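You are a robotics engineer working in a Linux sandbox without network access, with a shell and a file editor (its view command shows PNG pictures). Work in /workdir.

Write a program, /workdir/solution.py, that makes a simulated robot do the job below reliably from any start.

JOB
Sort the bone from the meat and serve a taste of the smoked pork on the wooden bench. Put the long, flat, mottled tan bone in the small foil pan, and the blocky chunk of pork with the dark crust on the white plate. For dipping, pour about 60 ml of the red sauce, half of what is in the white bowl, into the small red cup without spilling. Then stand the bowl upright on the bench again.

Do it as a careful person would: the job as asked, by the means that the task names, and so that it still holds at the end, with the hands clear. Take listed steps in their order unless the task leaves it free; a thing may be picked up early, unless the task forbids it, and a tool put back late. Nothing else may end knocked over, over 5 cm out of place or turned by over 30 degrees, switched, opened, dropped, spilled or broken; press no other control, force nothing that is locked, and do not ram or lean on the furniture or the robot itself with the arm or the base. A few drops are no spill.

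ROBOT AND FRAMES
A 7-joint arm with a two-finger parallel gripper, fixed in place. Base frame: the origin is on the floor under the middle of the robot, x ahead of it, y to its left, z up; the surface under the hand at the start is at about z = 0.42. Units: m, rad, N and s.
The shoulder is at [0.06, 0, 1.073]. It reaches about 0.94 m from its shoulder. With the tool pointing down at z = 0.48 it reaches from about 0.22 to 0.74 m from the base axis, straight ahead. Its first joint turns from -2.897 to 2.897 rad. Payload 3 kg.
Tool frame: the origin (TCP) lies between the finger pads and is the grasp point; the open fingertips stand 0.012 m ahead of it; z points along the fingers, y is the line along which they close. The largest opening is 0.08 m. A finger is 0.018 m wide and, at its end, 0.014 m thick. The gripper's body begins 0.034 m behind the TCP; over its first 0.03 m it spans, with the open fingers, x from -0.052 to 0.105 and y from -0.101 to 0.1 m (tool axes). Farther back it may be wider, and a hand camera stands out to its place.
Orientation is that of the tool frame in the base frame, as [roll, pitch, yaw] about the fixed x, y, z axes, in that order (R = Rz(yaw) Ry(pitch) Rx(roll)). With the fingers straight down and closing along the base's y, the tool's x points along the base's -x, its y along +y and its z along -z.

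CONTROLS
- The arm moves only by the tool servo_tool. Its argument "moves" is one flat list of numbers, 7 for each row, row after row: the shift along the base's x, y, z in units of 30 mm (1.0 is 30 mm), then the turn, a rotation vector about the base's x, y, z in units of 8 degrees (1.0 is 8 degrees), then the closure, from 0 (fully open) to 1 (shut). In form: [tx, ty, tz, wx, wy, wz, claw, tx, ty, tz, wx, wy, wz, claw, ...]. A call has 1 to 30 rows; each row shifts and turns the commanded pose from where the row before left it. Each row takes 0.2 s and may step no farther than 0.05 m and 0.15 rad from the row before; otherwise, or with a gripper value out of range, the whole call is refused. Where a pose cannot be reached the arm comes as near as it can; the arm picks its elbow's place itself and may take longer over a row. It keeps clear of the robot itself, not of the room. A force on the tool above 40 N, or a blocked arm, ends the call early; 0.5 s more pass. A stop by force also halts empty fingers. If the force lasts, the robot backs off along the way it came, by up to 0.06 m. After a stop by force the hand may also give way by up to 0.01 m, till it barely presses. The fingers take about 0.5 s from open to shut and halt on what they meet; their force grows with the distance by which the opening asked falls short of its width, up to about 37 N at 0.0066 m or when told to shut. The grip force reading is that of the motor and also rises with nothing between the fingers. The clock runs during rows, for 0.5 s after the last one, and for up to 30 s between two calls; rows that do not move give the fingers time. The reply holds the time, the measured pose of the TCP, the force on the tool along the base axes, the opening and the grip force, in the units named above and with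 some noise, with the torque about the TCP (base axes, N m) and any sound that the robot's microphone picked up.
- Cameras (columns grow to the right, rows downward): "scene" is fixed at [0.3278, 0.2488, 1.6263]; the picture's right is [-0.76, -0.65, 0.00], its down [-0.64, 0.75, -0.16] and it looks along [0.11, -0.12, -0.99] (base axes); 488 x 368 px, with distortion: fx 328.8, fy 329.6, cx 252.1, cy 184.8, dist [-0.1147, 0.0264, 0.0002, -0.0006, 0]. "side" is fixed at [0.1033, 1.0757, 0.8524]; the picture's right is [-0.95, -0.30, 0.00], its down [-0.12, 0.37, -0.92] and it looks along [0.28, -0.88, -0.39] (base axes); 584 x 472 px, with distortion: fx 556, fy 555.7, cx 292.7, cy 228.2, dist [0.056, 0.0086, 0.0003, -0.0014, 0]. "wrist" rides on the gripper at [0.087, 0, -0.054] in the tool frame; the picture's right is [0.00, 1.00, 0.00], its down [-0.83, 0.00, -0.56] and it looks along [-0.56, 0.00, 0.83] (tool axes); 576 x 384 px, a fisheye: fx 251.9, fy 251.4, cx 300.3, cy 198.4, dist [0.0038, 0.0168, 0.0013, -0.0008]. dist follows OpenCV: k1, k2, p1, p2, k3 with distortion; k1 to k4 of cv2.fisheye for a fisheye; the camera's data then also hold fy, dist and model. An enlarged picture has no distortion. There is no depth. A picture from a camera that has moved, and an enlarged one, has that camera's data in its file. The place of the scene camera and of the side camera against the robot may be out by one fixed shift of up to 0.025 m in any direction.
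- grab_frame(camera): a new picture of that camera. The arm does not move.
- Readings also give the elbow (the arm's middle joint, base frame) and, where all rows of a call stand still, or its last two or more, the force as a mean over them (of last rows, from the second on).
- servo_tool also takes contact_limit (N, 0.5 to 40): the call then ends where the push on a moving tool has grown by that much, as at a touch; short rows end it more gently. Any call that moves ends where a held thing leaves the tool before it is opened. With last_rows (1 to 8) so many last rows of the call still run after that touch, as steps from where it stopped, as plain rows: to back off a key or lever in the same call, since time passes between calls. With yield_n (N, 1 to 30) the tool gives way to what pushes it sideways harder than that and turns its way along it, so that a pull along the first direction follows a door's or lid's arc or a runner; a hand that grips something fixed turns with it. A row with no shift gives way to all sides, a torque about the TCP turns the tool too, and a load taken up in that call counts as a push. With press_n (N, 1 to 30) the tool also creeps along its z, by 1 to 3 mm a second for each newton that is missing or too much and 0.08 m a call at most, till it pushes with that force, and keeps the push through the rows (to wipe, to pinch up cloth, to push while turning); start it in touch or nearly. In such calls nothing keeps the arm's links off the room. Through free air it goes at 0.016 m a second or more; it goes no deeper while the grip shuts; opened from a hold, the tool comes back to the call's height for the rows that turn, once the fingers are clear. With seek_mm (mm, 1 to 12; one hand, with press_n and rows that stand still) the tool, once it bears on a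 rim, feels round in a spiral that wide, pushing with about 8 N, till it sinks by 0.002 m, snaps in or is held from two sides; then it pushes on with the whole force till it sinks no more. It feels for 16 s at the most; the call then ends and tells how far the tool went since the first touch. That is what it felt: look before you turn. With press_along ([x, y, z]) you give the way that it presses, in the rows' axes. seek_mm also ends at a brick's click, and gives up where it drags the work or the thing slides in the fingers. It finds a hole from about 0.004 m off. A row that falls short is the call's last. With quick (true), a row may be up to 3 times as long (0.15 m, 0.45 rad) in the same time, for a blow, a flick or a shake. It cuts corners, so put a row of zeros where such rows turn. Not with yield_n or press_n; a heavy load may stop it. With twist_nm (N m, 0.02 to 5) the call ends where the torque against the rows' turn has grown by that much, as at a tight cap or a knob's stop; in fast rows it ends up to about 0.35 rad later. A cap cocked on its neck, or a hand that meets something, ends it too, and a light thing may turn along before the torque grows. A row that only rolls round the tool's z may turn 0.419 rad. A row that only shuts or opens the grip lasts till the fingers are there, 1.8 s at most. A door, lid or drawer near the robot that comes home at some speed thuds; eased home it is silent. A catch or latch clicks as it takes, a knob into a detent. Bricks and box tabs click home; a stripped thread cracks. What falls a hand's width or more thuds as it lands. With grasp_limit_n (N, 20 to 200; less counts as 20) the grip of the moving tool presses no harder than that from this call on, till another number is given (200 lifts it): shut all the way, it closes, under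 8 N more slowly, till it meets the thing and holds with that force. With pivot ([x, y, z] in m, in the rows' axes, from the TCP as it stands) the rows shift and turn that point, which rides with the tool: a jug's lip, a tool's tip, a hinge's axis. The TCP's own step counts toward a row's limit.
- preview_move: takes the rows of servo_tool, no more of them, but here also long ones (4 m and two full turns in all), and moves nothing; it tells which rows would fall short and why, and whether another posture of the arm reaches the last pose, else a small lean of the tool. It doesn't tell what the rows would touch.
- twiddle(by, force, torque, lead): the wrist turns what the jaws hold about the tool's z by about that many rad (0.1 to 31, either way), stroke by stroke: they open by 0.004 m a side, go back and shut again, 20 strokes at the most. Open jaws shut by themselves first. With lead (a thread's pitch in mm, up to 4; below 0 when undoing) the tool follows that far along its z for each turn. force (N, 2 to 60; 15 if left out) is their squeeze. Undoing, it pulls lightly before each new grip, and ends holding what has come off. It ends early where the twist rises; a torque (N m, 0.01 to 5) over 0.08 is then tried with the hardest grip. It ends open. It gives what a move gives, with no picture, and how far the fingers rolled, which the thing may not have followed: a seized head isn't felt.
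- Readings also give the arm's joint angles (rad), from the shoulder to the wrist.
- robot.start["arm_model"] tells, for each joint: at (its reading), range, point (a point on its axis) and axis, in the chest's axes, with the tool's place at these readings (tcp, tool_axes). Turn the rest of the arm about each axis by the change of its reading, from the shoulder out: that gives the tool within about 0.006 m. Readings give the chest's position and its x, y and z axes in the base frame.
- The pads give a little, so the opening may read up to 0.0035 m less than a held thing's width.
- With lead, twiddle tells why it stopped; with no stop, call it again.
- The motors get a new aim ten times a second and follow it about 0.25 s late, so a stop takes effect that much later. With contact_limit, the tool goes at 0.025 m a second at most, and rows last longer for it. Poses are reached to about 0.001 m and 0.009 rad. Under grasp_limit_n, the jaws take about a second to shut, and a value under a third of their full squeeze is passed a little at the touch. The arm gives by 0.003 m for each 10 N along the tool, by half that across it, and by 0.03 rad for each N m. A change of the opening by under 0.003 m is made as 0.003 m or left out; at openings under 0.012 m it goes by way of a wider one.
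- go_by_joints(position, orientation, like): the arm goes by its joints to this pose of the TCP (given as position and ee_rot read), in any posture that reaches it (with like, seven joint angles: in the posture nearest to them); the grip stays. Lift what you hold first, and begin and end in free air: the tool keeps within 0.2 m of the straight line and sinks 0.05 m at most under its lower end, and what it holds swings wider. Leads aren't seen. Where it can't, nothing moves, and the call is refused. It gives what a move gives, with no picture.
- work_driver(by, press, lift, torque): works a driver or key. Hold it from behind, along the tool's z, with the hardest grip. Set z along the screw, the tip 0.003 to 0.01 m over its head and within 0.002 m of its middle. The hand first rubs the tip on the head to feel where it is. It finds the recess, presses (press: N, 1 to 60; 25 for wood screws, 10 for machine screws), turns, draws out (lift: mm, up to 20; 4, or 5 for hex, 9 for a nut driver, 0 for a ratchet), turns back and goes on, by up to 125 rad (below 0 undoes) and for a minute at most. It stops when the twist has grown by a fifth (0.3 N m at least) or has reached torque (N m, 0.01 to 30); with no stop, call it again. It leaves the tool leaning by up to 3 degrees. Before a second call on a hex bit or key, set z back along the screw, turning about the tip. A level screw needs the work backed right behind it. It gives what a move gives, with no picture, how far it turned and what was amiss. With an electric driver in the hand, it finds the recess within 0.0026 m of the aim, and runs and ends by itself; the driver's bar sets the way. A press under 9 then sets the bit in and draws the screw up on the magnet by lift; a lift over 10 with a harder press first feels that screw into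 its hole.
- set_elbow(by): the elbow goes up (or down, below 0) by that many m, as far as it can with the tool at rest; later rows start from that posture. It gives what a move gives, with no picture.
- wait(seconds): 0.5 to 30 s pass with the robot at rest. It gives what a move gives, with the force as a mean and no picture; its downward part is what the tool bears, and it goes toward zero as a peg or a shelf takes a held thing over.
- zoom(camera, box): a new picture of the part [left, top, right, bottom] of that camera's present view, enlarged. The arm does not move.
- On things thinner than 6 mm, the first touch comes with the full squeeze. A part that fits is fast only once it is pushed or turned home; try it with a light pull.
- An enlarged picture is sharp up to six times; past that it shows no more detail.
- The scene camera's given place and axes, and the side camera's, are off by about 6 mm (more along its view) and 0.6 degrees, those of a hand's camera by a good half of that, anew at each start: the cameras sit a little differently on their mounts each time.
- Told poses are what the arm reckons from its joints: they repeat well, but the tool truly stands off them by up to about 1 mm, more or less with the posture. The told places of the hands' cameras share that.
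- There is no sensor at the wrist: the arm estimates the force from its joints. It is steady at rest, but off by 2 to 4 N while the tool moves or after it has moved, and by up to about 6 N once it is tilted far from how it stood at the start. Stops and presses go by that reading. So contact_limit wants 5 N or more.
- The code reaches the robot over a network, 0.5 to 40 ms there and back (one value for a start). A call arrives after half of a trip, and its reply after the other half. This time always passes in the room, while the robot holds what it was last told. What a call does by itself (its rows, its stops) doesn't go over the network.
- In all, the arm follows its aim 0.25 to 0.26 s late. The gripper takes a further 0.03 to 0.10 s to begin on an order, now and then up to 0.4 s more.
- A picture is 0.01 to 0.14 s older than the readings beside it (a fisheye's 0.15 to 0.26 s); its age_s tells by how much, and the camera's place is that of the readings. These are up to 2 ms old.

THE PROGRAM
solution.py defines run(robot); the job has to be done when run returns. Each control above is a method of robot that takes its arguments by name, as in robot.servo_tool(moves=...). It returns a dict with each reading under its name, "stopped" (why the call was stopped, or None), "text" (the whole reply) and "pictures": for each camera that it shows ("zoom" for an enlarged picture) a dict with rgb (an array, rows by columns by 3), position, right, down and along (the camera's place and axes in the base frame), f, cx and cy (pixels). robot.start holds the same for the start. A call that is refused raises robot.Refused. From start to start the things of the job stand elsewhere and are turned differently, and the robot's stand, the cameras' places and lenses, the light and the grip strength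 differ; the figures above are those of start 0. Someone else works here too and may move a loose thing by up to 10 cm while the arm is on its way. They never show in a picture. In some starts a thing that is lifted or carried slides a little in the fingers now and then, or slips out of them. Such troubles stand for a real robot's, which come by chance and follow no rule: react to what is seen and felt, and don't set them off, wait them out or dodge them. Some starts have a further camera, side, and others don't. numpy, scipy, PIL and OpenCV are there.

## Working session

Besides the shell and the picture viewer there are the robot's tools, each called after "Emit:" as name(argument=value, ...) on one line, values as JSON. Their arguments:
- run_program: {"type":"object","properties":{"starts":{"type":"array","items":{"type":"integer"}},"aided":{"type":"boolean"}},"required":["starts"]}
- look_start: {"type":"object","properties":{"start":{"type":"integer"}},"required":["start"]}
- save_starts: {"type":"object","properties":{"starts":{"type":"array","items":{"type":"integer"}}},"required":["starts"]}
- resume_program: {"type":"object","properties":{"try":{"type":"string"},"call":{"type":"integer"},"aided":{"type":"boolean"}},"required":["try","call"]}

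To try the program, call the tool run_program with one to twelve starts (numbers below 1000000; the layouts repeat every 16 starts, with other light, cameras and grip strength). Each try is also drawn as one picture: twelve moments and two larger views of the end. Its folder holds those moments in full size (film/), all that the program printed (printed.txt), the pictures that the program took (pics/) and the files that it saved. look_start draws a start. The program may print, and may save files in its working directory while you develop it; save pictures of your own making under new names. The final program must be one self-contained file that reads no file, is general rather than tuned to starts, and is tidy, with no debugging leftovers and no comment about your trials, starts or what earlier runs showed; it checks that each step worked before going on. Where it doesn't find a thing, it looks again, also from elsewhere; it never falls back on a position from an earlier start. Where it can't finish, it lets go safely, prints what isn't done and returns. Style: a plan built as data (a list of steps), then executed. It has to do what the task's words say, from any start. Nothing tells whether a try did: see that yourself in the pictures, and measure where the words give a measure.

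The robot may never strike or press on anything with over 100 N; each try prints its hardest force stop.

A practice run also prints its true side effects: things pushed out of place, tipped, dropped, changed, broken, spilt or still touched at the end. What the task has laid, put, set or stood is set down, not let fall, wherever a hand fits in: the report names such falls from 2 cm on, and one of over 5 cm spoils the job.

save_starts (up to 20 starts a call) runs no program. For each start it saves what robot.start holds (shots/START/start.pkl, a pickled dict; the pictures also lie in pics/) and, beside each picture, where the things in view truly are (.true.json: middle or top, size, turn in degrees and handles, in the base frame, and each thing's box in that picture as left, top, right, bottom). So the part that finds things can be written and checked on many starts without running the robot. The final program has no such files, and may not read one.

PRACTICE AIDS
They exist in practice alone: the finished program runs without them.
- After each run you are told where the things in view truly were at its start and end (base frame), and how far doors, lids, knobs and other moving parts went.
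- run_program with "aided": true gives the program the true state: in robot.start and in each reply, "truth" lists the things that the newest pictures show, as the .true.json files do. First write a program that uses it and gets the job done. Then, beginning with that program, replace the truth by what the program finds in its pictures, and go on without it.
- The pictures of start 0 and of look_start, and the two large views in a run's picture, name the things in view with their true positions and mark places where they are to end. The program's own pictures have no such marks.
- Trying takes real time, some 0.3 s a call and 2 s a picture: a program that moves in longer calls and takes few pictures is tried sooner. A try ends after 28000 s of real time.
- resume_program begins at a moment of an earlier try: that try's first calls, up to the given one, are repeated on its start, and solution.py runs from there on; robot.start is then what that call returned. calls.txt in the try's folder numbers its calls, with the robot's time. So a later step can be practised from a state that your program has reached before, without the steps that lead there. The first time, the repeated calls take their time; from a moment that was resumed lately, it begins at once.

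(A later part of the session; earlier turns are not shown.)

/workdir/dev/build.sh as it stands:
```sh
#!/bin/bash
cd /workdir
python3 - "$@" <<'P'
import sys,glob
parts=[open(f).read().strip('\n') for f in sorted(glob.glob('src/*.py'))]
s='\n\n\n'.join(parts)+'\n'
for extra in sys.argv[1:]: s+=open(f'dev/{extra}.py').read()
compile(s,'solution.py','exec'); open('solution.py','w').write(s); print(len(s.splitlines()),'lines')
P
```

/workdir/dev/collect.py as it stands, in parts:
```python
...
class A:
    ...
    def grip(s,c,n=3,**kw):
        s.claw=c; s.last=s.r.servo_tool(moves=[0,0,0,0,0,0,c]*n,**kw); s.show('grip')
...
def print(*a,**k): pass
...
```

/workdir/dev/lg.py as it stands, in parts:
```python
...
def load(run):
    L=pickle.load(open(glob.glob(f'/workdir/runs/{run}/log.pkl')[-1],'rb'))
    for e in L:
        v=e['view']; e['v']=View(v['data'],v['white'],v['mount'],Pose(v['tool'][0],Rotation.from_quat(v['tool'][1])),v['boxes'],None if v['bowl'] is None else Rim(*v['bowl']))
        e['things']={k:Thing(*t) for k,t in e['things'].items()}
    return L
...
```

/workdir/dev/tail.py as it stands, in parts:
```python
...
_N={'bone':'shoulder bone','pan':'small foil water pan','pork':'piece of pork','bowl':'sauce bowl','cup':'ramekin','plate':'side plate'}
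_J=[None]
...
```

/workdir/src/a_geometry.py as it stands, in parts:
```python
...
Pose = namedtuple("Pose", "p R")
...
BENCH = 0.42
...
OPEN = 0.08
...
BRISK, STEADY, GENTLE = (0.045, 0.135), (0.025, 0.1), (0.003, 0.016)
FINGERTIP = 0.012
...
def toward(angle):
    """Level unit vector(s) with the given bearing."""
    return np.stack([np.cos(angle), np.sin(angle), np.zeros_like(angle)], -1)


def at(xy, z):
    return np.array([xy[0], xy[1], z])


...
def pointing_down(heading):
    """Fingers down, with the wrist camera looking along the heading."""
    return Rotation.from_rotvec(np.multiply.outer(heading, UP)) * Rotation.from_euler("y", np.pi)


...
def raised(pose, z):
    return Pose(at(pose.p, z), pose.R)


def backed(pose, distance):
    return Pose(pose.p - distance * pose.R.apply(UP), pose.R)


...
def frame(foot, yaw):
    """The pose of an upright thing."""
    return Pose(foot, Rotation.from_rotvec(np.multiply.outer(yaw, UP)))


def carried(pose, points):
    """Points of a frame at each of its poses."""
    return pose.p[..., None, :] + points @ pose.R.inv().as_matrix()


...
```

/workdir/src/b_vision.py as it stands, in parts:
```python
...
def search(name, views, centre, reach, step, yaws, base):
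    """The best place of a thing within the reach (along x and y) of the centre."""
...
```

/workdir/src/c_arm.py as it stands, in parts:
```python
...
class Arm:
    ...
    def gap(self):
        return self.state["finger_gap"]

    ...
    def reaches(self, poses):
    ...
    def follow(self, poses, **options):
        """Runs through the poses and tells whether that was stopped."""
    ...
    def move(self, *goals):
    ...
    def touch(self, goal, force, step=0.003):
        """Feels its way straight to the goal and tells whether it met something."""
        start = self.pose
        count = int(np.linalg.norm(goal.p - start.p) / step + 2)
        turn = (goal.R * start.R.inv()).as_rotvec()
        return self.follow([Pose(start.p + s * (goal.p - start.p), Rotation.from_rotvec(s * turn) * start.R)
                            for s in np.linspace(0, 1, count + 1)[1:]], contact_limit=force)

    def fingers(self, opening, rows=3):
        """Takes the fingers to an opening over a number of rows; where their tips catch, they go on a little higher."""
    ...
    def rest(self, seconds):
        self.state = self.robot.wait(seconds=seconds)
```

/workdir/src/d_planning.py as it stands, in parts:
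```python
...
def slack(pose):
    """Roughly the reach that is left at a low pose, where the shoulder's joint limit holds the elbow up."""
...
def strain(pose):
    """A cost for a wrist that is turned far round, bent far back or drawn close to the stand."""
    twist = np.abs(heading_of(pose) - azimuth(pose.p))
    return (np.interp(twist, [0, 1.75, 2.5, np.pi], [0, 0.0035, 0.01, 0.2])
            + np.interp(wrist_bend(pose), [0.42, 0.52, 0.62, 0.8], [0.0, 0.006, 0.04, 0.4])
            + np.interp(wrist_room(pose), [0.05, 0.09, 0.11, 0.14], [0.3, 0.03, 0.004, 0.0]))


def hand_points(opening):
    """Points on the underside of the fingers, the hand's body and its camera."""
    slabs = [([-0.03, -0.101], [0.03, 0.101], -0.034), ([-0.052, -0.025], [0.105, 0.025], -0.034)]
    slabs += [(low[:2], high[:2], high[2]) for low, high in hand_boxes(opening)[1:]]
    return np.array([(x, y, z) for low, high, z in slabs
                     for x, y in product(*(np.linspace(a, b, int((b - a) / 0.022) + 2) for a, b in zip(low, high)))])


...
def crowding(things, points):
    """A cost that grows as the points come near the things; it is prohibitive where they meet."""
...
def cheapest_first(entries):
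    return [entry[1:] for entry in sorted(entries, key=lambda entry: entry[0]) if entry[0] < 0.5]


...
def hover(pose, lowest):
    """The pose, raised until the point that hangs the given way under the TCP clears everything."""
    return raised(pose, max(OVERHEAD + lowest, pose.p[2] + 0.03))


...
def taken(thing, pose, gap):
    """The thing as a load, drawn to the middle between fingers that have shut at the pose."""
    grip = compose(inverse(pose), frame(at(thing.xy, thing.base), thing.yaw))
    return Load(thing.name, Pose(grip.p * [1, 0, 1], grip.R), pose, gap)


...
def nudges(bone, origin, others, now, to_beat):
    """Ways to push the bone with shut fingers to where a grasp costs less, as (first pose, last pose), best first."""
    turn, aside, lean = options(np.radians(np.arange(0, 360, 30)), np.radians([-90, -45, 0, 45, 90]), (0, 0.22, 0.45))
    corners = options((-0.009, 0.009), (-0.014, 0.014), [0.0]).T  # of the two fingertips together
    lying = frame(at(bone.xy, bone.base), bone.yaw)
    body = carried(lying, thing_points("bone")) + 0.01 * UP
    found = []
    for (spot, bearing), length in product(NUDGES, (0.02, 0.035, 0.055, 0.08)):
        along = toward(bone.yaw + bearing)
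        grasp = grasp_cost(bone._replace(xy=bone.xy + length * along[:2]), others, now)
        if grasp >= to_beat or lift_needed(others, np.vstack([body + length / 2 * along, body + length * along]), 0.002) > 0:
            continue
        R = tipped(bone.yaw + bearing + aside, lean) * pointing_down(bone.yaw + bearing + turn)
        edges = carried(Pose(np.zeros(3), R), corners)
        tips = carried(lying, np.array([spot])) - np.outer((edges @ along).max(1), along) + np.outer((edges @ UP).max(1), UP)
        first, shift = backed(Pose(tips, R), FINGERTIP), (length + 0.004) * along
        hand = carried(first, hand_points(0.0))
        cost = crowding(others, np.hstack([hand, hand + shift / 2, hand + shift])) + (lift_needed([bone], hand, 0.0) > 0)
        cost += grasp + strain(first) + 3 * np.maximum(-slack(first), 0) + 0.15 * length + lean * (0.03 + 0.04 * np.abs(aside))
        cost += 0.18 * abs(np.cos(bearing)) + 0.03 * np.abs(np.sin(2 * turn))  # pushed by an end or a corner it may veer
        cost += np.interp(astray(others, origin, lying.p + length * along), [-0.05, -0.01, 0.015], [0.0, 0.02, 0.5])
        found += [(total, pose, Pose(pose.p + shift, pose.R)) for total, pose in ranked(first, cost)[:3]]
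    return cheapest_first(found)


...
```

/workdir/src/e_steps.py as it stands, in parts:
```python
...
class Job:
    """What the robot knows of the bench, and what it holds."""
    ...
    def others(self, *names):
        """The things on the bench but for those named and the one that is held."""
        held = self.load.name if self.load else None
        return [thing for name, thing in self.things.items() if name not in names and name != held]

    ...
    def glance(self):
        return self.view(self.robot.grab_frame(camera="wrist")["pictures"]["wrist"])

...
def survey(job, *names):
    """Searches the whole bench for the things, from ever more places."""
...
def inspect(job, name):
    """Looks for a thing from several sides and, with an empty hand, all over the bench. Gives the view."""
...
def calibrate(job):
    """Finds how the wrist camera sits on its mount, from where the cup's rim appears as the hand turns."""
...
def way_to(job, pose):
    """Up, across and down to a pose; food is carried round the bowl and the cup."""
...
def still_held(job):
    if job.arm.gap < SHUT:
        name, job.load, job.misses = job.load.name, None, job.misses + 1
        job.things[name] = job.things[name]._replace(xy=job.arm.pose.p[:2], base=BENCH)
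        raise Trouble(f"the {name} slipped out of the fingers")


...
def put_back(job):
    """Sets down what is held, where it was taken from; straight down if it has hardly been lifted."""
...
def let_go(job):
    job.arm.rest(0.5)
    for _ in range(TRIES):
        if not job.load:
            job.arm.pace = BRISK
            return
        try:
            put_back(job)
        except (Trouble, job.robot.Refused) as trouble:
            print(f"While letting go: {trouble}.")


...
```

Emit:
resume_program(try="060_start141", call=32, aided=true)

```text
start 141: the program ran to its end; ended at 570 s after 233 calls; force stops 0; side effects: pork right bone was dropped, not set down; shoulder bone was let fall 9 cm into its place; picture: runs/063_start141/film.png
truly, at the start (base frame, m): shoulder bone middle [0.453, 0.403, 0.426], turned -99.0 degrees; small foil water pan middle [0.614, 0.324, 0.445], turned -85.0 degrees; piece of pork middle [0.696, -0.115, 0.447], turned 82.0 degrees; side plate middle [0.43, -0.244, 0.43], turned -90.0 degrees; sauce bowl middle [0.415, 0.122, 0.451], turned -176.0 degrees; ramekin middle [0.583, 0.027, 0.443], turned -11.0 degrees; right deck bench top [0.54, 0.1, 0.42], turned -90.0 degrees
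truly, at the end (base frame, m): shoulder bone middle [0.486, 0.418, 0.426], turned -99.0 degrees; small foil water pan middle [0.583, 0.398, 0.445], turned -85.0 degrees; piece of pork middle [0.433, -0.248, 0.453], turned 58.0 degrees; side plate middle [0.43, -0.244, 0.43], turned -90.0 degrees; sauce bowl middle [0.414, 0.122, 0.451], turned -172.0 degrees; ramekin middle [0.583, 0.027, 0.443], turned -11.0 degrees; right deck bench top [0.54, 0.1, 0.42], turned -90.0 degrees
Trying to put the bone in the foil pan: a move was stopped in row 6: the held thing left the tool.
While letting go: the bone slipped out of the fingers.
Trying to put the bone in the foil pan: a move was stopped in row 9: the held thing left the tool.
While letting go: the bone slipped out of the fingers.
Trying to put the bone in the foil pan: no way to push the bone into the open is clear and in reach.
Trying to put the bone in the foil pan: no way to push the bone into the open is clear and in reach.
Trying to put the bone in the foil pan: no way to push the bone into the open is clear and in reach.
Trying to put the bone in the foil pan: no way to push the bone into the open is clear and in reach.
Trying to put the bone in the foil pan: no way to push the bone into the open is clear and in reach.
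Trying to put the bone in the foil pan: no way to push the bone into the open is clear and in reach.
About 60 ml of sauce are in the cup and 49 ml in the bowl.
Not done: put the bone in the foil pan.
```

```bash
cd /workdir; awk '/== pick_up \(.bone/{f=1} /no way to push/{exit} f' runs/063_start141/log.txt | grep -v "see.*\(bowl\|cup\|pork\)" | cut -c1-175
```

```text
  92.9 == pick_up ('bone',)
   #19 t96.9 n16 p[0.4538, 0.4026, 0.6096] e[3.141, -0.003, -2.348] F[0.9, -0.7, -1.7] gap0.0799 0.0  []
  96.9 see[10] bone r0.12 [0.453 0.404] 260 s0.82 z0.610 err 1/-1
   #21 t99.6 n7 p[0.582, 0.3941, 0.6098] e[3.138, 0.0, -2.492] F[-1.1, -0.1, -1.0] gap0.0799 0.0  []
  99.6 see[11] pan r0.12 [0.585 0.394] 96 s0.58 z0.610 err 4/+1
   #24 t103.8 n12 p[0.479, 0.3914, 0.5146] e[3.137, 0.445, 2.963] F[0.0, 1.9, 0.7] gap0.0799 0.1  []
 103.8 see[12] bone r0.12 [0.452 0.408] 260 s0.86 z0.515 err 5/-1
 103.8 see[13] bone r0.03 [0.452 0.408] 260 s0.86 z0.515 err 5/-1
   #27 t109.1 n4 p[0.4792, 0.3911, 0.5143] e[3.14, 0.452, 2.965] F[-0.8, 2.7, -0.1] gap0.0 0.0  []
   #28 t115.0 n27 p[0.4794, 0.3914, 0.4361] e[3.14, 0.452, 2.965] F[-0.7, 1.0, 1.5] gap0.0 0.1  []
   #29 t118.6 n15 p[0.4405, 0.3975, 0.4355] e[-3.134, 0.449, 2.969] F[-0.9, 1.6, -0.7] gap0.0 0.1  []
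   #30 t119.9 n4 p[0.4404, 0.3973, 0.5141] e[-3.14, 0.447, 2.97] F[-0.3, 0.9, -1.1] gap0.0 0.0  []
   #31 t121.8 n4 p[0.4403, 0.3973, 0.5141] e[-3.14, 0.448, 2.97] F[-0.7, 1.0, -0.9] gap0.0799 0.0  []
   #32 t125.3 n15 p[0.4535, 0.4037, 0.611] e[-3.138, 0.002, -2.342] F[-1.1, 0.4, -0.3] gap0.0799 0.0  []
 125.3 see[14] bone r0.12 [0.417 0.411] 254 s0.86 z0.611 err 0/+0
   #34 t127.5 n4 p[0.4161, 0.4111, 0.6098] e[3.14, -0.005, -2.288] F[1.5, 1.0, -1.3] gap0.0799 0.0  []
 127.5 see[15] bone r0.12 [0.417 0.412] 254 s0.86 z0.610 err 1/+0
   #36 t130.4 n8 p[0.5855, 0.3932, 0.6095] e[3.14, 0.003, -2.499] F[0.2, 0.1, -1.4] gap0.0799 0.0  []
 130.4 see[16] pan r0.12 [0.584 0.395] 96 s0.57 z0.610 err 3/+1
   #39 t136.6 n9 p[0.4059, 0.3746, 0.5143] e[-3.14, 0.195, -1.85] F[1.8, 1.3, -0.8] gap0.0799 0.0  []
 136.6 see[17] bone r0.12 [0.417 0.409] 254 s0.77 z0.514 err 2/+0
 136.6 see[18] bone r0.03 [0.417 0.409] 254 s0.78 z0.514 err 2/+0
   #42 t139.7 n2 p[0.4061, 0.3745, 0.5142] e[-3.14, 0.195, -1.852] F[1.8, 1.3, -0.7] gap0.0659 0.0  []
   #43 t145.7 n27 p[0.4057, 0.3726, 0.4359] e[-3.138, 0.202, -1.852] F[0.8, 0.8, 1.5] gap0.0659 0.0  []
 145.7 see[19] bone r0.1 [0.395 0.342] 62 s0.28 LOW z0.436 err 72/+168
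   #45 t148.2 n5 p[0.4061, 0.3724, 0.4341] e[3.138, 0.197, -1.847] F[0.9, 0.6, 1.0] gap0.0659 0.5 stopped in row 5: the force on the tool changed by as much as was asked; the 
   #46 t150.9 n9 p[0.4061, 0.3724, 0.4341] e[3.138, 0.197, -1.847] F[0.8, 0.7, 0.9] gap0.0488 17.7  []
   #47 t152.7 n7 p[0.4064, 0.3726, 0.5207] e[3.139, 0.199, -1.847] F[1.0, 0.0, 0.2] gap0.0292 0.0 stopped in row 6: the held thing left the tool; the commanded pose is now the
 152.7 TROUBLE a move was stopped in row 6: the held thing left the tool
   #49 t154.7 n2 p[0.4056, 0.3719, 0.524] e[3.139, 0.199, -1.845] F[0.3, 0.7, 0.6] gap0.0 18.7  []
   #51 t161.3 n30 p[0.4075, 0.3723, 0.4448] e[3.139, 0.199, -1.847] F[0.2, 0.8, -0.1] gap0.0 19.0 stopped in row 30: the force on the tool changed by as much as was asked; the
 161.3 == pick_up ('bone',)
   #52 t164.0 n11 p[0.4059, 0.3724, 0.6094] e[3.141, -0.005, -2.325] F[0.1, -0.2, -1.1] gap0.0 19.4  []
 164.0 see[20] bone r0.12 [0.406 0.401] 254 s0.83 z0.609 err 1/-1
   #54 t166.9 n8 p[0.5843, 0.3945, 0.6094] e[3.138, 0.004, -2.489] F[-1.1, 0.4, 0.4] gap0.0 19.0  []
 166.9 see[21] pan r0.12 [0.584 0.393] 96 s0.55 z0.609 err 5/+1
   #57 t173.8 n9 p[0.3952, 0.3629, 0.514] e[-3.136, -0.005, -1.857] F[1.7, -0.4, 0.4] gap0.0 19.5  []
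 173.8 see[22] bone r0.12 [0.406 0.399] 254 s0.80 z0.514 err 2/-1
 173.8 see[23] bone r0.03 [0.406 0.4  ] 254 s0.81 z0.514 err 1/-1
   #60 t176.7 n2 p[0.3954, 0.3631, 0.5141] e[-3.136, -0.005, -1.859] F[1.6, -0.3, 0.7] gap0.0659 0.0  []
   #61 t182.8 n28 p[0.3957, 0.363, 0.4357] e[3.138, -0.001, -1.848] F[0.9, 0.8, 0.2] gap0.0659 0.0  []
 182.8 see[24] bone r0.1 [0.404 0.394] 254 s0.56 z0.436 err 7/-1
   #63 t185.6 n7 p[0.3956, 0.3627, 0.4327] e[-3.141, 0.005, -1.848] F[1.0, 0.5, 0.2] gap0.0659 0.1  []
   #64 t188.3 n9 p[0.3955, 0.3627, 0.4328] e[-3.141, 0.005, -1.848] F[0.8, 0.8, 0.2] gap0.0488 19.4  []
   #65 t190.0 n6 p[0.3952, 0.3623, 0.5143] e[-3.141, 0.004, -1.848] F[0.8, -0.8, -2.2] gap0.0488 18.6  []
 190.0 == put_down ('bone',)
   #67 t192.6 n14 p[0.5214, 0.3634, 0.5269] e[3.14, 0.002, -1.588] F[-0.9, 0.0, -0.1] gap0.0289 0.0 stopped in row 9: the held thing left the tool; the commanded pose is now t
 192.6 TROUBLE a move was stopped in row 9: the held thing left the tool
   #69 t196.8 n13 p[0.3954, 0.363, 0.5148] e[3.141, 0.005, -1.843] F[0.6, 1.8, -0.3] gap0.0 28.0  []
   #71 t203.6 n30 p[0.3954, 0.3626, 0.4324] e[-3.141, 0.004, -1.852] F[0.4, 0.3, 0.3] gap0.0 28.1 stopped in row 30: the force on the tool changed by as much as was asked; the
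 203.6 == pick_up ('bone',)
   #72 t206.6 n12 p[0.3956, 0.3634, 0.6105] e[3.14, -0.002, -2.316] F[1.6, 2.5, -2.4] gap0.0 27.8  []
 206.6 see[25] bone r0.12 [0.484 0.417] 260 s0.80 z0.611 err 2/-1
   #74 t209.1 n6 p[0.4842, 0.4162, 0.6099] e[3.14, 0.002, -2.367] F[0.5, -0.7, -1.2] gap0.0 27.7  []
 209.1 see[26] bone r0.12 [0.486 0.419] 260 s0.80 z0.610 err 1/-1
   #76 t211.5 n6 p[0.584, 0.3928, 0.6093] e[-3.136, -0.002, -2.501] F[0.6, -0.5, -0.8] gap0.0 28.0  []
 211.5 see[27] pan r0.12 [0.584 0.394] 96 s0.62 z0.609 err 4/+1
```

```bash
cd /workdir; cat > /tmp/g.py <<'E'
import glob,re,collections,numpy as np
rows=[]
for f in sorted(glob.glob('runs/0*_start*/log.txt')):
    n,s=map(int,re.search(r'(\d+)_start(\d+)',f).groups()); L=open(f).read().splitlines(); step=''; cur=None; k=0
    for l in L:
        if '== ' in l: step=l
        m=re.search(r' n9 p\[[^,]*, [^,]*, (0\.4[23]\d*)\] e\[([^,]*), ([^,]*),.* gap(0\.0[2-5]\d*) (\d+)',l)
        if m and "pick_up ('bone'" in step and int(m[5])>10:
            cur=dict(run=f[5:-8],gap=float(m[4]),roll=abs(abs(float(m[2]))-np.pi),pitch=float(m[3]),slip=False,k=k); rows.append(cur); k+=1
        if cur and 'TROUBLE' in l and ('left the tool' in l or 'slipped' in l) and 'pork' not in step and 'bowl' not in step and 'pour' not in step: cur['slip']=True; cur=None
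        if 'lies_in_dish' in l or 'CROWD' in l: cur=None
for lo,hi in ((.02,.032),(.032,.038),(.038,.0445),(.0445,.047),(.047,.06)):
    r=[x for x in rows if lo<=x['gap']<hi]; print(lo,hi,len(r),sum(x['slip'] for x in r))
print([(x['run'],x['gap'],round(x['pitch'],1),x['slip']) for x in rows if x['gap']>=.047])
c=collections.Counter(x['run'] for x in rows if x['slip']); print([(k,v) for k,v in c.items() if v>1])
E
python3 /tmp/g.py
```

```text
0.02 0.032 12 3
0.032 0.038 7 0
0.038 0.0445 32 1
0.0445 0.047 0 0
0.047 0.06 5 3
[('059_start121', 0.0481, -0.0, True), ('059_start121', 0.0488, 0.0, False), ('061_start124', 0.0485, 0.1, False), ('063_start141', 0.0488, 0.2, True), ('063_start141', 0.0488, 0.0, True)]
[('061_start124', 3), ('063_start141', 2)]
```

```bash
cd /workdir; python3 - <<'E'
def edit(p,pairs):
    s=open(p).read()
    for a,b in pairs:
        assert s.count(a)==1,(a,s.count(a)); s=s.replace(a,b)
    open(p,'w').write(s)
edit('src/d_planning.py',[('''        cost += grasp + strain(first) + 3 * np.maximum(-slack(first), 0) + 0.15 * length + lean * (0.03 + 0.04 * np.abs(aside))
''','''        cost += grasp + strain(first) + 3 * np.maximum(-slack(first), 0)
        cost += 0.15 * length + lean * (0.03 + 0.04 * np.abs(aside))
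''')])
edit('src/e_steps.py',[("    job.arm.rest(0.5)\n","    job.arm.rest(1.5)  # fingers that have lost their load take this long to shut\n")])
E
cat > dev/exp_along.py <<'E'

# ======== experiment: how well the bone holds by where it is taken
def _exp(robot):
    job=Job(robot); _J[0]=job; arm=job.arm
    survey(job); calibrate(job); out=[]
    home=None
    for along,pitch in [(0.04,0),(0.01,0),(0.03,0),(-0.04,0),(0.04,0.2),(0.02,0),(0.04,0),(-0.03,0),(0.03,0),(-0.04,0.2)]:
        try:
            inspect(job,'bone'); b=job.things['bone']
            if _T[_N['bone']]['tilt']>60: out.append('flipped'); break
            c=[]
            for turn in (0,np.pi):
                pt=pitch*np.cos(turn)*np.sign(along)
                p=Pose(at(b.xy,BENCH+FINGERTIP*np.cos(pt)+.009*abs(np.sin(pt)))+along*toward(b.yaw),pointing_down(b.yaw+turn)*Rotation.from_rotvec([0,pt,0]))
                c.append((float(crowding(job.others('bone'),carried(p,hand_points(.066)))+strain(p)),p))
            c=cheapest_first(c)
            if not c: out.append(f'{along}:-'); continue
            g=c[0][0]; way=way_to(job,hover(g,FINGERTIP))
            if not arm.reaches(way+[g]): out.append(f'{along}:-'); continue
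            arm.move(*way); arm.fingers(.066,1); arm.touch(backed(g,.003),8); arm.touch(g,5,.0007); arm.fingers(0,8); gap=arm.gap
            if gap<.018: out.append(f'{along}/{pitch}:MISS'); arm.fingers(.066); arm.move(way[-1]); continue
            job.load,arm.pace=taken(b,arm.pose,gap),STEADY; h=arm.pose; up=hover(h,job.load.grip.p[2])
            arm.move(up); still_held(job)
            d=(job.things['pan'].xy-up.p[:2]); d=.04*d/np.linalg.norm(d)
            for _ in range(2): arm.move(Pose(up.p+at(d,0.01),frame(0,.25).R*up.R)); arm.move(up)
            job.glance(); t=_T[_N['bone']]['tilt']; put_back(job); out.append(f'{along}/{pitch}:ok(t{t},g{gap*1e3:.0f})')
        except Trouble as e:
            out.append(f'{along}/{pitch}:SLIP' if 'left' in str(e) or 'slip' in str(e) else str(e)); let_go(job); arm.move(hover(arm.pose,FINGERTIP)); arm.fingers(OPEN)
    print(' '.join(out))
_run=_exp
E
dev/build.sh tail exp_along
```

```text
1496 lines
```

Emit:
run_program(starts=[118,119,126,127,112,134], aided=true)

```text
start 118: the program ran to its end; ended at 531 s after 235 calls; force stops 4, the hardest at 40 N; side effects: none; picture: runs/064_start118/film.png
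truly, at the start (base frame, m): shoulder bone middle [0.38, 0.437, 0.426], turned 0.0 degrees; small foil water pan middle [0.58, 0.437, 0.445], turned -90.0 degrees; piece of pork middle [0.623, 0.082, 0.447], turned 73.0 degrees; side plate middle [0.554, -0.351, 0.43], turned 2.0 degrees; sauce bowl middle [0.411, 0.159, 0.451], turned -49.0 degrees; ramekin middle [0.329, -0.067, 0.443], turned -100.0 degrees; right deck bench top [0.49, -0.15, 0.42], turned -90.0 degrees
truly, at the end (base frame, m): shoulder bone middle [0.395, 0.446, 0.426], turned -16.0 degrees; small foil water pan middle [0.58, 0.437, 0.445], turned -90.0 degrees; piece of pork middle [0.623, 0.082, 0.447], turned 73.0 degrees; side plate middle [0.554, -0.351, 0.43], turned 2.0 degrees; sauce bowl middle [0.411, 0.159, 0.451], turned -49.0 degrees; ramekin middle [0.329, -0.067, 0.443], turned -100.0 degrees; right deck bench top [0.49, -0.15, 0.42], turned -90.0 degrees; meat claw middle [0.45, 0.665, 0.431], turned -90.0 degrees
0.04/0:ok(t4,g48) 0.01/0:ok(t4,g41) 0.03/0:ok(t6,g46) -0.04/0:ok(t5,g29) 0.04/0.2:ok(t25,g48) 0.02/0:ok(t5,g44) 0.04/0:ok(t4,g48) -0.03/0:ok(t5,g31) 0.03/0:ok(t18,g46) -0.04/0.2:ok(t5,g29)

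start 119: the program ran to its end; ended at 177 s after 77 calls; force stops 0; side effects: pork right bone tipped; pork right bone was dropped, not set down; shoulder bone was let fall 6 cm into its place; picture: runs/064_start119/film.png
truly, at the start (base frame, m): shoulder bone middle [0.336, 0.529, 0.426], turned 38.0 degrees; small foil water pan middle [0.542, 0.487, 0.445], turned -76.0 degrees; piece of pork middle [0.606, 0.186, 0.447], turned 171.0 degrees; side plate middle [0.54, -0.155, 0.43], turned 142.0 degrees; sauce bowl middle [0.442, 0.255, 0.451], turned -166.0 degrees; ramekin middle [0.399, 0.095, 0.443], turned -25.0 degrees; right deck bench top [0.49, 0.25, 0.42], turned -90.0 degrees
truly, at the end (base frame, m): shoulder bone middle [0.346, 0.593, 0.426], turned 27.0 degrees; small foil water pan middle [0.542, 0.487, 0.445], turned -76.0 degrees; piece of pork middle [0.606, 0.186, 0.447], turned 171.0 degrees; side plate middle [0.54, -0.155, 0.43], turned 142.0 degrees; sauce bowl middle [0.442, 0.255, 0.451], turned -166.0 degrees; ramekin middle [0.399, 0.095, 0.443], turned -25.0 degrees; right deck bench top [0.49, 0.25, 0.42], turned -90.0 degrees; meat claw middle [0.45, 0.705, 0.431], turned -90.0 degrees
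While letting go: the bone slipped out of the fingers.
0.04/0:ok(t5,g48) 0.01/0:ok(t4,g41) 0.03/0:SLIP flipped

start 126: the program ran to its end; ended at 382 s after 191 calls; force stops 1, the hardest at 40 N; side effects: none; picture: runs/064_start126/film.png
truly, at the start (base frame, m): shoulder bone middle [0.38, 0.436, 0.426], turned 0.0 degrees; small foil water pan middle [0.623, 0.351, 0.445], turned -93.0 degrees; piece of pork middle [0.566, 0.142, 0.447], turned -117.0 degrees; side plate middle [0.539, -0.22, 0.43], turned -27.0 degrees; sauce bowl middle [0.359, 0.177, 0.451], turned -73.0 degrees; ramekin middle [0.58, 0.038, 0.443], turned 179.0 degrees; right deck bench top [0.49, -0.15, 0.42], turned -90.0 degrees
truly, at the end (base frame, m): shoulder bone middle [0.468, 0.445, 0.426], turned -10.0 degrees; small foil water pan middle [0.623, 0.351, 0.445], turned -93.0 degrees; piece of pork middle [0.566, 0.142, 0.447], turned -117.0 degrees; side plate middle [0.539, -0.22, 0.43], turned -27.0 degrees; sauce bowl middle [0.359, 0.177, 0.451], turned -73.0 degrees; ramekin middle [0.58, 0.038, 0.443], turned 179.0 degrees; right deck bench top [0.49, -0.15, 0.42], turned -90.0 degrees; meat claw middle [0.45, 0.664, 0.431], turned -90.0 degrees
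While letting go: the bone slipped out of the fingers.
While letting go: the bone slipped out of the fingers.
While letting go: the bone slipped out of the fingers.
0.04/0:ok(t48,g48) 0.01/0:ok(t4,g41) 0.03/0:ok(t26,g46) -0.04/0:ok(t5,g28) 0.04/0.2:SLIP 0.02/0:SLIP 0.04/0:SLIP -0.03/0:ok(t4,g31) 0.03:- -0.04/0.2:ok(t8,g29)

start 127: the program ran to its end; ended at 339 s after 157 calls; force stops 0; side effects: none; picture: runs/064_start127/film.png
truly, at the start (base frame, m): shoulder bone middle [0.357, 0.25, 0.426], turned 148.0 degrees; small foil water pan middle [0.633, 0.303, 0.445], turned -82.0 degrees; piece of pork middle [0.641, 0.053, 0.447], turned 149.0 degrees; side plate middle [0.523, -0.462, 0.43], turned 32.0 degrees; sauce bowl middle [0.394, 0.049, 0.451], turned -180.0 degrees; ramekin middle [0.433, -0.197, 0.443], turned -30.0 degrees; right deck bench top [0.49, -0.15, 0.42], turned -90.0 degrees
truly, at the end (base frame, m): shoulder bone middle [0.344, 0.222, 0.426], turned 156.0 degrees; small foil water pan middle [0.633, 0.303, 0.445], turned -82.0 degrees; piece of pork middle [0.641, 0.053, 0.447], turned 149.0 degrees; side plate middle [0.523, -0.462, 0.43], turned 32.0 degrees; sauce bowl middle [0.394, 0.049, 0.451], turned -180.0 degrees; ramekin middle [0.433, -0.197, 0.443], turned -30.0 degrees; right deck bench top [0.49, -0.15, 0.42], turned -90.0 degrees; meat claw middle [0.45, 0.391, 0.431], turned -90.0 degrees
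0.04/0:ok(t5,g49) 0.01/0:ok(t4,g42) 0.03/0:ok(t5,g47) -0.04:- the arm fell short of a pose 0.02/0:ok(t4,g44) 0.04/0:ok(t4,g49) -0.03:- 0.03/0:ok(t4,g47) -0.04:-

start 112: the program ran to its end; ended at 366 s after 185 calls; force stops 0; side effects: none; picture: runs/064_start112/film.png
truly, at the start (base frame, m): shoulder bone middle [0.347, 0.209, 0.426], turned 2.0 degrees; small foil water pan middle [0.603, 0.352, 0.445], turned -119.0 degrees; piece of pork middle [0.59, 0.064, 0.447], turned -133.0 degrees; side plate middle [0.579, -0.309, 0.43], turned 96.0 degrees; sauce bowl middle [0.428, 0.021, 0.451], turned -75.0 degrees; ramekin middle [0.336, -0.188, 0.443], turned -35.0 degrees; right deck bench top [0.49, 0.15, 0.42], turned -90.0 degrees
truly, at the end (base frame, m): shoulder bone middle [0.434, 0.216, 0.426], turned -18.0 degrees; small foil water pan middle [0.603, 0.352, 0.445], turned -119.0 degrees; piece of pork middle [0.59, 0.064, 0.447], turned -133.0 degrees; side plate middle [0.579, -0.309, 0.43], turned 96.0 degrees; sauce bowl middle [0.428, 0.021, 0.451], turned -75.0 degrees; ramekin middle [0.336, -0.188, 0.443], turned -35.0 degrees; right deck bench top [0.49, 0.15, 0.42], turned -90.0 degrees; meat claw middle [0.45, 0.583, 0.431], turned -90.0 degrees
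While letting go: the bone slipped out of the fingers.
0.04/0:SLIP 0.01/0:ok(t5,g41) 0.03/0:ok(t40,g46) -0.04/0:ok(t4,g29) 0.04:- 0.02/0:ok(t4,g44) 0.04:- -0.03/0:ok(t5,g31) 0.03/0:ok(t48,g46) -0.04/0.2:ok(t12,g29)

start 134: the program ran to its end; ended at 257 s after 133 calls; force stops 2, the hardest at 40 N; side effects: none; picture: runs/064_start134/film.png
truly, at the start (base frame, m): shoulder bone middle [0.38, 0.437, 0.426], turned 0.0 degrees; small foil water pan middle [0.58, 0.437, 0.445], turned -90.0 degrees; piece of pork middle [0.623, 0.082, 0.447], turned 73.0 degrees; side plate middle [0.554, -0.351, 0.43], turned 2.0 degrees; sauce bowl middle [0.411, 0.159, 0.451], turned -49.0 degrees; ramekin middle [0.329, -0.067, 0.443], turned -100.0 degrees; right deck bench top [0.49, -0.15, 0.42], turned -90.0 degrees
truly, at the end (base frame, m): shoulder bone middle [0.431, 0.427, 0.426], turned -9.0 degrees; small foil water pan middle [0.58, 0.437, 0.445], turned -90.0 degrees; piece of pork middle [0.623, 0.082, 0.447], turned 73.0 degrees; side plate middle [0.554, -0.351, 0.43], turned 2.0 degrees; sauce bowl middle [0.411, 0.159, 0.451], turned -49.0 degrees; ramekin middle [0.329, -0.067, 0.443], turned -100.0 degrees; right deck bench top [0.49, -0.15, 0.42], turned -90.0 degrees; meat claw middle [0.45, 0.665, 0.431], turned -90.0 degrees
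While letting go: the bone slipped out of the fingers.
0.04/0:SLIP 0.01/0:ok(t4,g41) 0.03:- -0.04/0:ok(t7,g29) 0.04:- 0.02:- 0.04:- -0.03/0:ok(t5,g31) 0.03:- -0.04/0.2:ok(t8,g29)
```

```bash
cd /workdir; python3 - <<'E'
p='dev/exp_along.py'; s=open(p).read()
a=s.index('[(0.04,0)'); b=s.index(':\n',a)
s=s[:a]+'[(x,0) for x in (0.018,0.0,-0.01,0.01,-0.02)*2]'+s[b:]
s=s.replace("for _ in range(2): arm.move(Pose(up.p+at(d,0.01),frame(0,.25).R*up.R)); arm.move(up)","for _ in range(2): arm.follow([raised(up,up.p[2]+z) for z in (.045,0,.045,0,.045,0,0,0)]); still_held(job)")
open(p,'w').write(s)
E
dev/build.sh tail exp_along
```

```text
1496 lines
```

Emit:
run_program(starts=[118,119,126,127,112,134], aided=true)

```text
start 118: the program ran to its end; ended at 465 s after 216 calls; force stops 3, the hardest at 40 N; side effects: none; picture: runs/065_start118/film.png
truly, at the start (base frame, m): shoulder bone middle [0.38, 0.437, 0.426], turned 0.0 degrees; small foil water pan middle [0.58, 0.437, 0.445], turned -90.0 degrees; piece of pork middle [0.623, 0.082, 0.447], turned 73.0 degrees; side plate middle [0.554, -0.351, 0.43], turned 2.0 degrees; sauce bowl middle [0.411, 0.159, 0.451], turned -49.0 degrees; ramekin middle [0.329, -0.067, 0.443], turned -100.0 degrees; right deck bench top [0.49, -0.15, 0.42], turned -90.0 degrees
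truly, at the end (base frame, m): shoulder bone middle [0.384, 0.418, 0.426], turned 2.0 degrees; small foil water pan middle [0.58, 0.437, 0.445], turned -90.0 degrees; piece of pork middle [0.623, 0.082, 0.447], turned 73.0 degrees; side plate middle [0.554, -0.351, 0.43], turned 2.0 degrees; sauce bowl middle [0.411, 0.159, 0.451], turned -49.0 degrees; ramekin middle [0.329, -0.067, 0.443], turned -100.0 degrees; right deck bench top [0.49, -0.15, 0.42], turned -90.0 degrees; meat claw middle [0.45, 0.665, 0.431], turned -90.0 degrees
0.018/0:ok(t4,g43) 0.0/0:ok(t5,g38) -0.01/0:ok(t5,g36) 0.01/0:ok(t4,g41) -0.02/0:ok(t5,g33) 0.018/0:ok(t5,g43) 0.0/0:ok(t4,g38) -0.01/0:ok(t5,g36) 0.01/0:ok(t5,g41) -0.02/0:ok(t5,g33)

start 119: the program ran to its end; ended at 419 s after 202 calls; force stops 3, the hardest at 40 N; side effects: pork right bone tipped; pork right bone was dropped, not set down; shoulder bone was let fall 7 cm into its place; picture: runs/065_start119/film.png
truly, at the start (base frame, m): shoulder bone middle [0.336, 0.529, 0.426], turned 38.0 degrees; small foil water pan middle [0.542, 0.487, 0.445], turned -76.0 degrees; piece of pork middle [0.606, 0.186, 0.447], turned 171.0 degrees; side plate middle [0.54, -0.155, 0.43], turned 142.0 degrees; sauce bowl middle [0.442, 0.255, 0.451], turned -166.0 degrees; ramekin middle [0.399, 0.095, 0.443], turned -25.0 degrees; right deck bench top [0.49, 0.25, 0.42], turned -90.0 degrees
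truly, at the end (base frame, m): shoulder bone middle [0.314, 0.487, 0.426], turned 7.0 degrees; small foil water pan middle [0.542, 0.487, 0.445], turned -76.0 degrees; piece of pork middle [0.606, 0.186, 0.447], turned 171.0 degrees; side plate middle [0.54, -0.155, 0.43], turned 142.0 degrees; sauce bowl middle [0.442, 0.255, 0.451], turned -166.0 degrees; ramekin middle [0.399, 0.095, 0.443], turned -25.0 degrees; right deck bench top [0.49, 0.25, 0.42], turned -90.0 degrees; meat claw middle [0.45, 0.705, 0.431], turned -90.0 degrees
While letting go: the bone slipped out of the fingers.
While letting go: the bone slipped out of the fingers.
0.018/0:ok(t5,g43) 0.0/0:SLIP -0.01/0:ok(t7,g36) 0.01/0:ok(t8,g40) -0.02/0:ok(t6,g33) 0.018/0:SLIP 0.0/0:ok(t4,g38) -0.01/0:ok(t8,g36) 0.01/0:ok(t5,g41) -0.02/0:SLIP

start 126: the program ran to its end; ended at 411 s after 192 calls; force stops 2, the hardest at 40 N; side effects: pork right bone tipped; pork right bone was dropped, not set down; shoulder bone was let fall 12 cm into its place; picture: runs/065_start126/film.png
truly, at the start (base frame, m): shoulder bone middle [0.38, 0.436, 0.426], turned 0.0 degrees; small foil water pan middle [0.623, 0.351, 0.445], turned -93.0 degrees; piece of pork middle [0.566, 0.142, 0.447], turned -117.0 degrees; side plate middle [0.539, -0.22, 0.43], turned -27.0 degrees; sauce bowl middle [0.359, 0.177, 0.451], turned -73.0 degrees; ramekin middle [0.58, 0.038, 0.443], turned 179.0 degrees; right deck bench top [0.49, -0.15, 0.42], turned -90.0 degrees
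truly, at the end (base frame, m): shoulder bone middle [0.4, 0.391, 0.426], turned 31.0 degrees; small foil water pan middle [0.623, 0.351, 0.445], turned -93.0 degrees; piece of pork middle [0.566, 0.142, 0.447], turned -117.0 degrees; side plate middle [0.539, -0.22, 0.43], turned -27.0 degrees; sauce bowl middle [0.359, 0.177, 0.451], turned -73.0 degrees; ramekin middle [0.58, 0.038, 0.443], turned 179.0 degrees; right deck bench top [0.49, -0.15, 0.42], turned -90.0 degrees; meat claw middle [0.45, 0.664, 0.431], turned -90.0 degrees
0.018/0:ok(t4,g43) 0.0/0:ok(t5,g39) -0.01/0:ok(t8,g36) 0.01/0:ok(t7,g41) -0.02/0:ok(t8,g33) 0.018/0:ok(t5,g43) 0.0/0:ok(t12,g39) -0.01/0:ok(t11,g36) 0.01/0:SLIP flipped

start 127: the program ran to its end; ended at 464 s after 210 calls; force stops 1, the hardest at 40 N; side effects: none; picture: runs/065_start127/film.png
truly, at the start (base frame, m): shoulder bone middle [0.357, 0.25, 0.426], turned 148.0 degrees; small foil water pan middle [0.633, 0.303, 0.445], turned -82.0 degrees; piece of pork middle [0.641, 0.053, 0.447], turned 149.0 degrees; side plate middle [0.523, -0.462, 0.43], turned 32.0 degrees; sauce bowl middle [0.394, 0.049, 0.451], turned -180.0 degrees; ramekin middle [0.433, -0.197, 0.443], turned -30.0 degrees; right deck bench top [0.49, -0.15, 0.42], turned -90.0 degrees
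truly, at the end (base frame, m): shoulder bone middle [0.346, 0.23, 0.426], turned 150.0 degrees; small foil water pan middle [0.633, 0.303, 0.445], turned -82.0 degrees; piece of pork middle [0.641, 0.053, 0.447], turned 149.0 degrees; side plate middle [0.523, -0.462, 0.43], turned 32.0 degrees; sauce bowl middle [0.394, 0.049, 0.451], turned -180.0 degrees; ramekin middle [0.433, -0.197, 0.443], turned -30.0 degrees; right deck bench top [0.49, -0.15, 0.42], turned -90.0 degrees; meat claw middle [0.45, 0.391, 0.431], turned -90.0 degrees
0.018/0:ok(t5,g44) 0.0/0:ok(t5,g39) -0.01/0:ok(t5,g37) 0.01/0:ok(t4,g42) -0.02/0:ok(t4,g34) 0.018/0:ok(t4,g44) 0.0/0:ok(t5,g39) -0.01/0:ok(t5,g37) 0.01/0:ok(t4,g42) -0.02/0:ok(t5,g34)

start 112: the program ran to its end; ended at 446 s after 208 calls; force stops 0; side effects: none; picture: runs/065_start112/film.png
truly, at the start (base frame, m): shoulder bone middle [0.347, 0.209, 0.426], turned 2.0 degrees; small foil water pan middle [0.603, 0.352, 0.445], turned -119.0 degrees; piece of pork middle [0.59, 0.064, 0.447], turned -133.0 degrees; side plate middle [0.579, -0.309, 0.43], turned 96.0 degrees; sauce bowl middle [0.428, 0.021, 0.451], turned -75.0 degrees; ramekin middle [0.336, -0.188, 0.443], turned -35.0 degrees; right deck bench top [0.49, 0.15, 0.42], turned -90.0 degrees
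truly, at the end (base frame, m): shoulder bone middle [0.349, 0.196, 0.426], turned 1.0 degrees; small foil water pan middle [0.603, 0.352, 0.445], turned -119.0 degrees; piece of pork middle [0.59, 0.064, 0.447], turned -133.0 degrees; side plate middle [0.579, -0.309, 0.43], turned 96.0 degrees; sauce bowl middle [0.428, 0.021, 0.451], turned -75.0 degrees; ramekin middle [0.336, -0.188, 0.443], turned -35.0 degrees; right deck bench top [0.49, 0.15, 0.42], turned -90.0 degrees; meat claw middle [0.45, 0.583, 0.431], turned -90.0 degrees
0.018/0:ok(t6,g44) 0.0/0:ok(t4,g39) -0.01/0:ok(t5,g36) 0.01/0:ok(t4,g41) -0.02/0:ok(t5,g33) 0.018/0:ok(t19,g43) 0.0/0:ok(t4,g38) -0.01/0:ok(t4,g36) 0.01/0:ok(t4,g41) -0.02/0:ok(t4,g33)

start 134: the program ran to its end; ended at 430 s after 198 calls; force stops 1, the hardest at 40 N; side effects: pork right bone was dropped, not set down; shoulder bone was let fall 6 cm into its place; picture: runs/065_start134/film.png
truly, at the start (base frame, m): shoulder bone middle [0.38, 0.437, 0.426], turned 0.0 degrees; small foil water pan middle [0.58, 0.437, 0.445], turned -90.0 degrees; piece of pork middle [0.623, 0.082, 0.447], turned 73.0 degrees; side plate middle [0.554, -0.351, 0.43], turned 2.0 degrees; sauce bowl middle [0.411, 0.159, 0.451], turned -49.0 degrees; ramekin middle [0.329, -0.067, 0.443], turned -100.0 degrees; right deck bench top [0.49, -0.15, 0.42], turned -90.0 degrees
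truly, at the end (base frame, m): shoulder bone middle [0.375, 0.407, 0.426], turned -8.0 degrees; small foil water pan middle [0.58, 0.437, 0.445], turned -90.0 degrees; piece of pork middle [0.623, 0.082, 0.447], turned 73.0 degrees; side plate middle [0.554, -0.351, 0.43], turned 2.0 degrees; sauce bowl middle [0.411, 0.159, 0.451], turned -49.0 degrees; ramekin middle [0.329, -0.067, 0.443], turned -100.0 degrees; right deck bench top [0.49, -0.15, 0.42], turned -90.0 degrees; meat claw middle [0.45, 0.665, 0.431], turned -90.0 degrees
While letting go: the bone slipped out of the fingers.
While letting go: the bone slipped out of the fingers.
0.018/0:ok(t5,g43) 0.0/0:ok(t5,g38) -0.01/0:ok(t5,g36) 0.01/0:SLIP -0.02/0:ok(t9,g33) 0.018/0:ok(t4,g43) 0.0/0:ok(t5,g38) -0.01/0:SLIP 0.01/0:ok(t4,g41) -0.02/0:ok(t5,g34)
```

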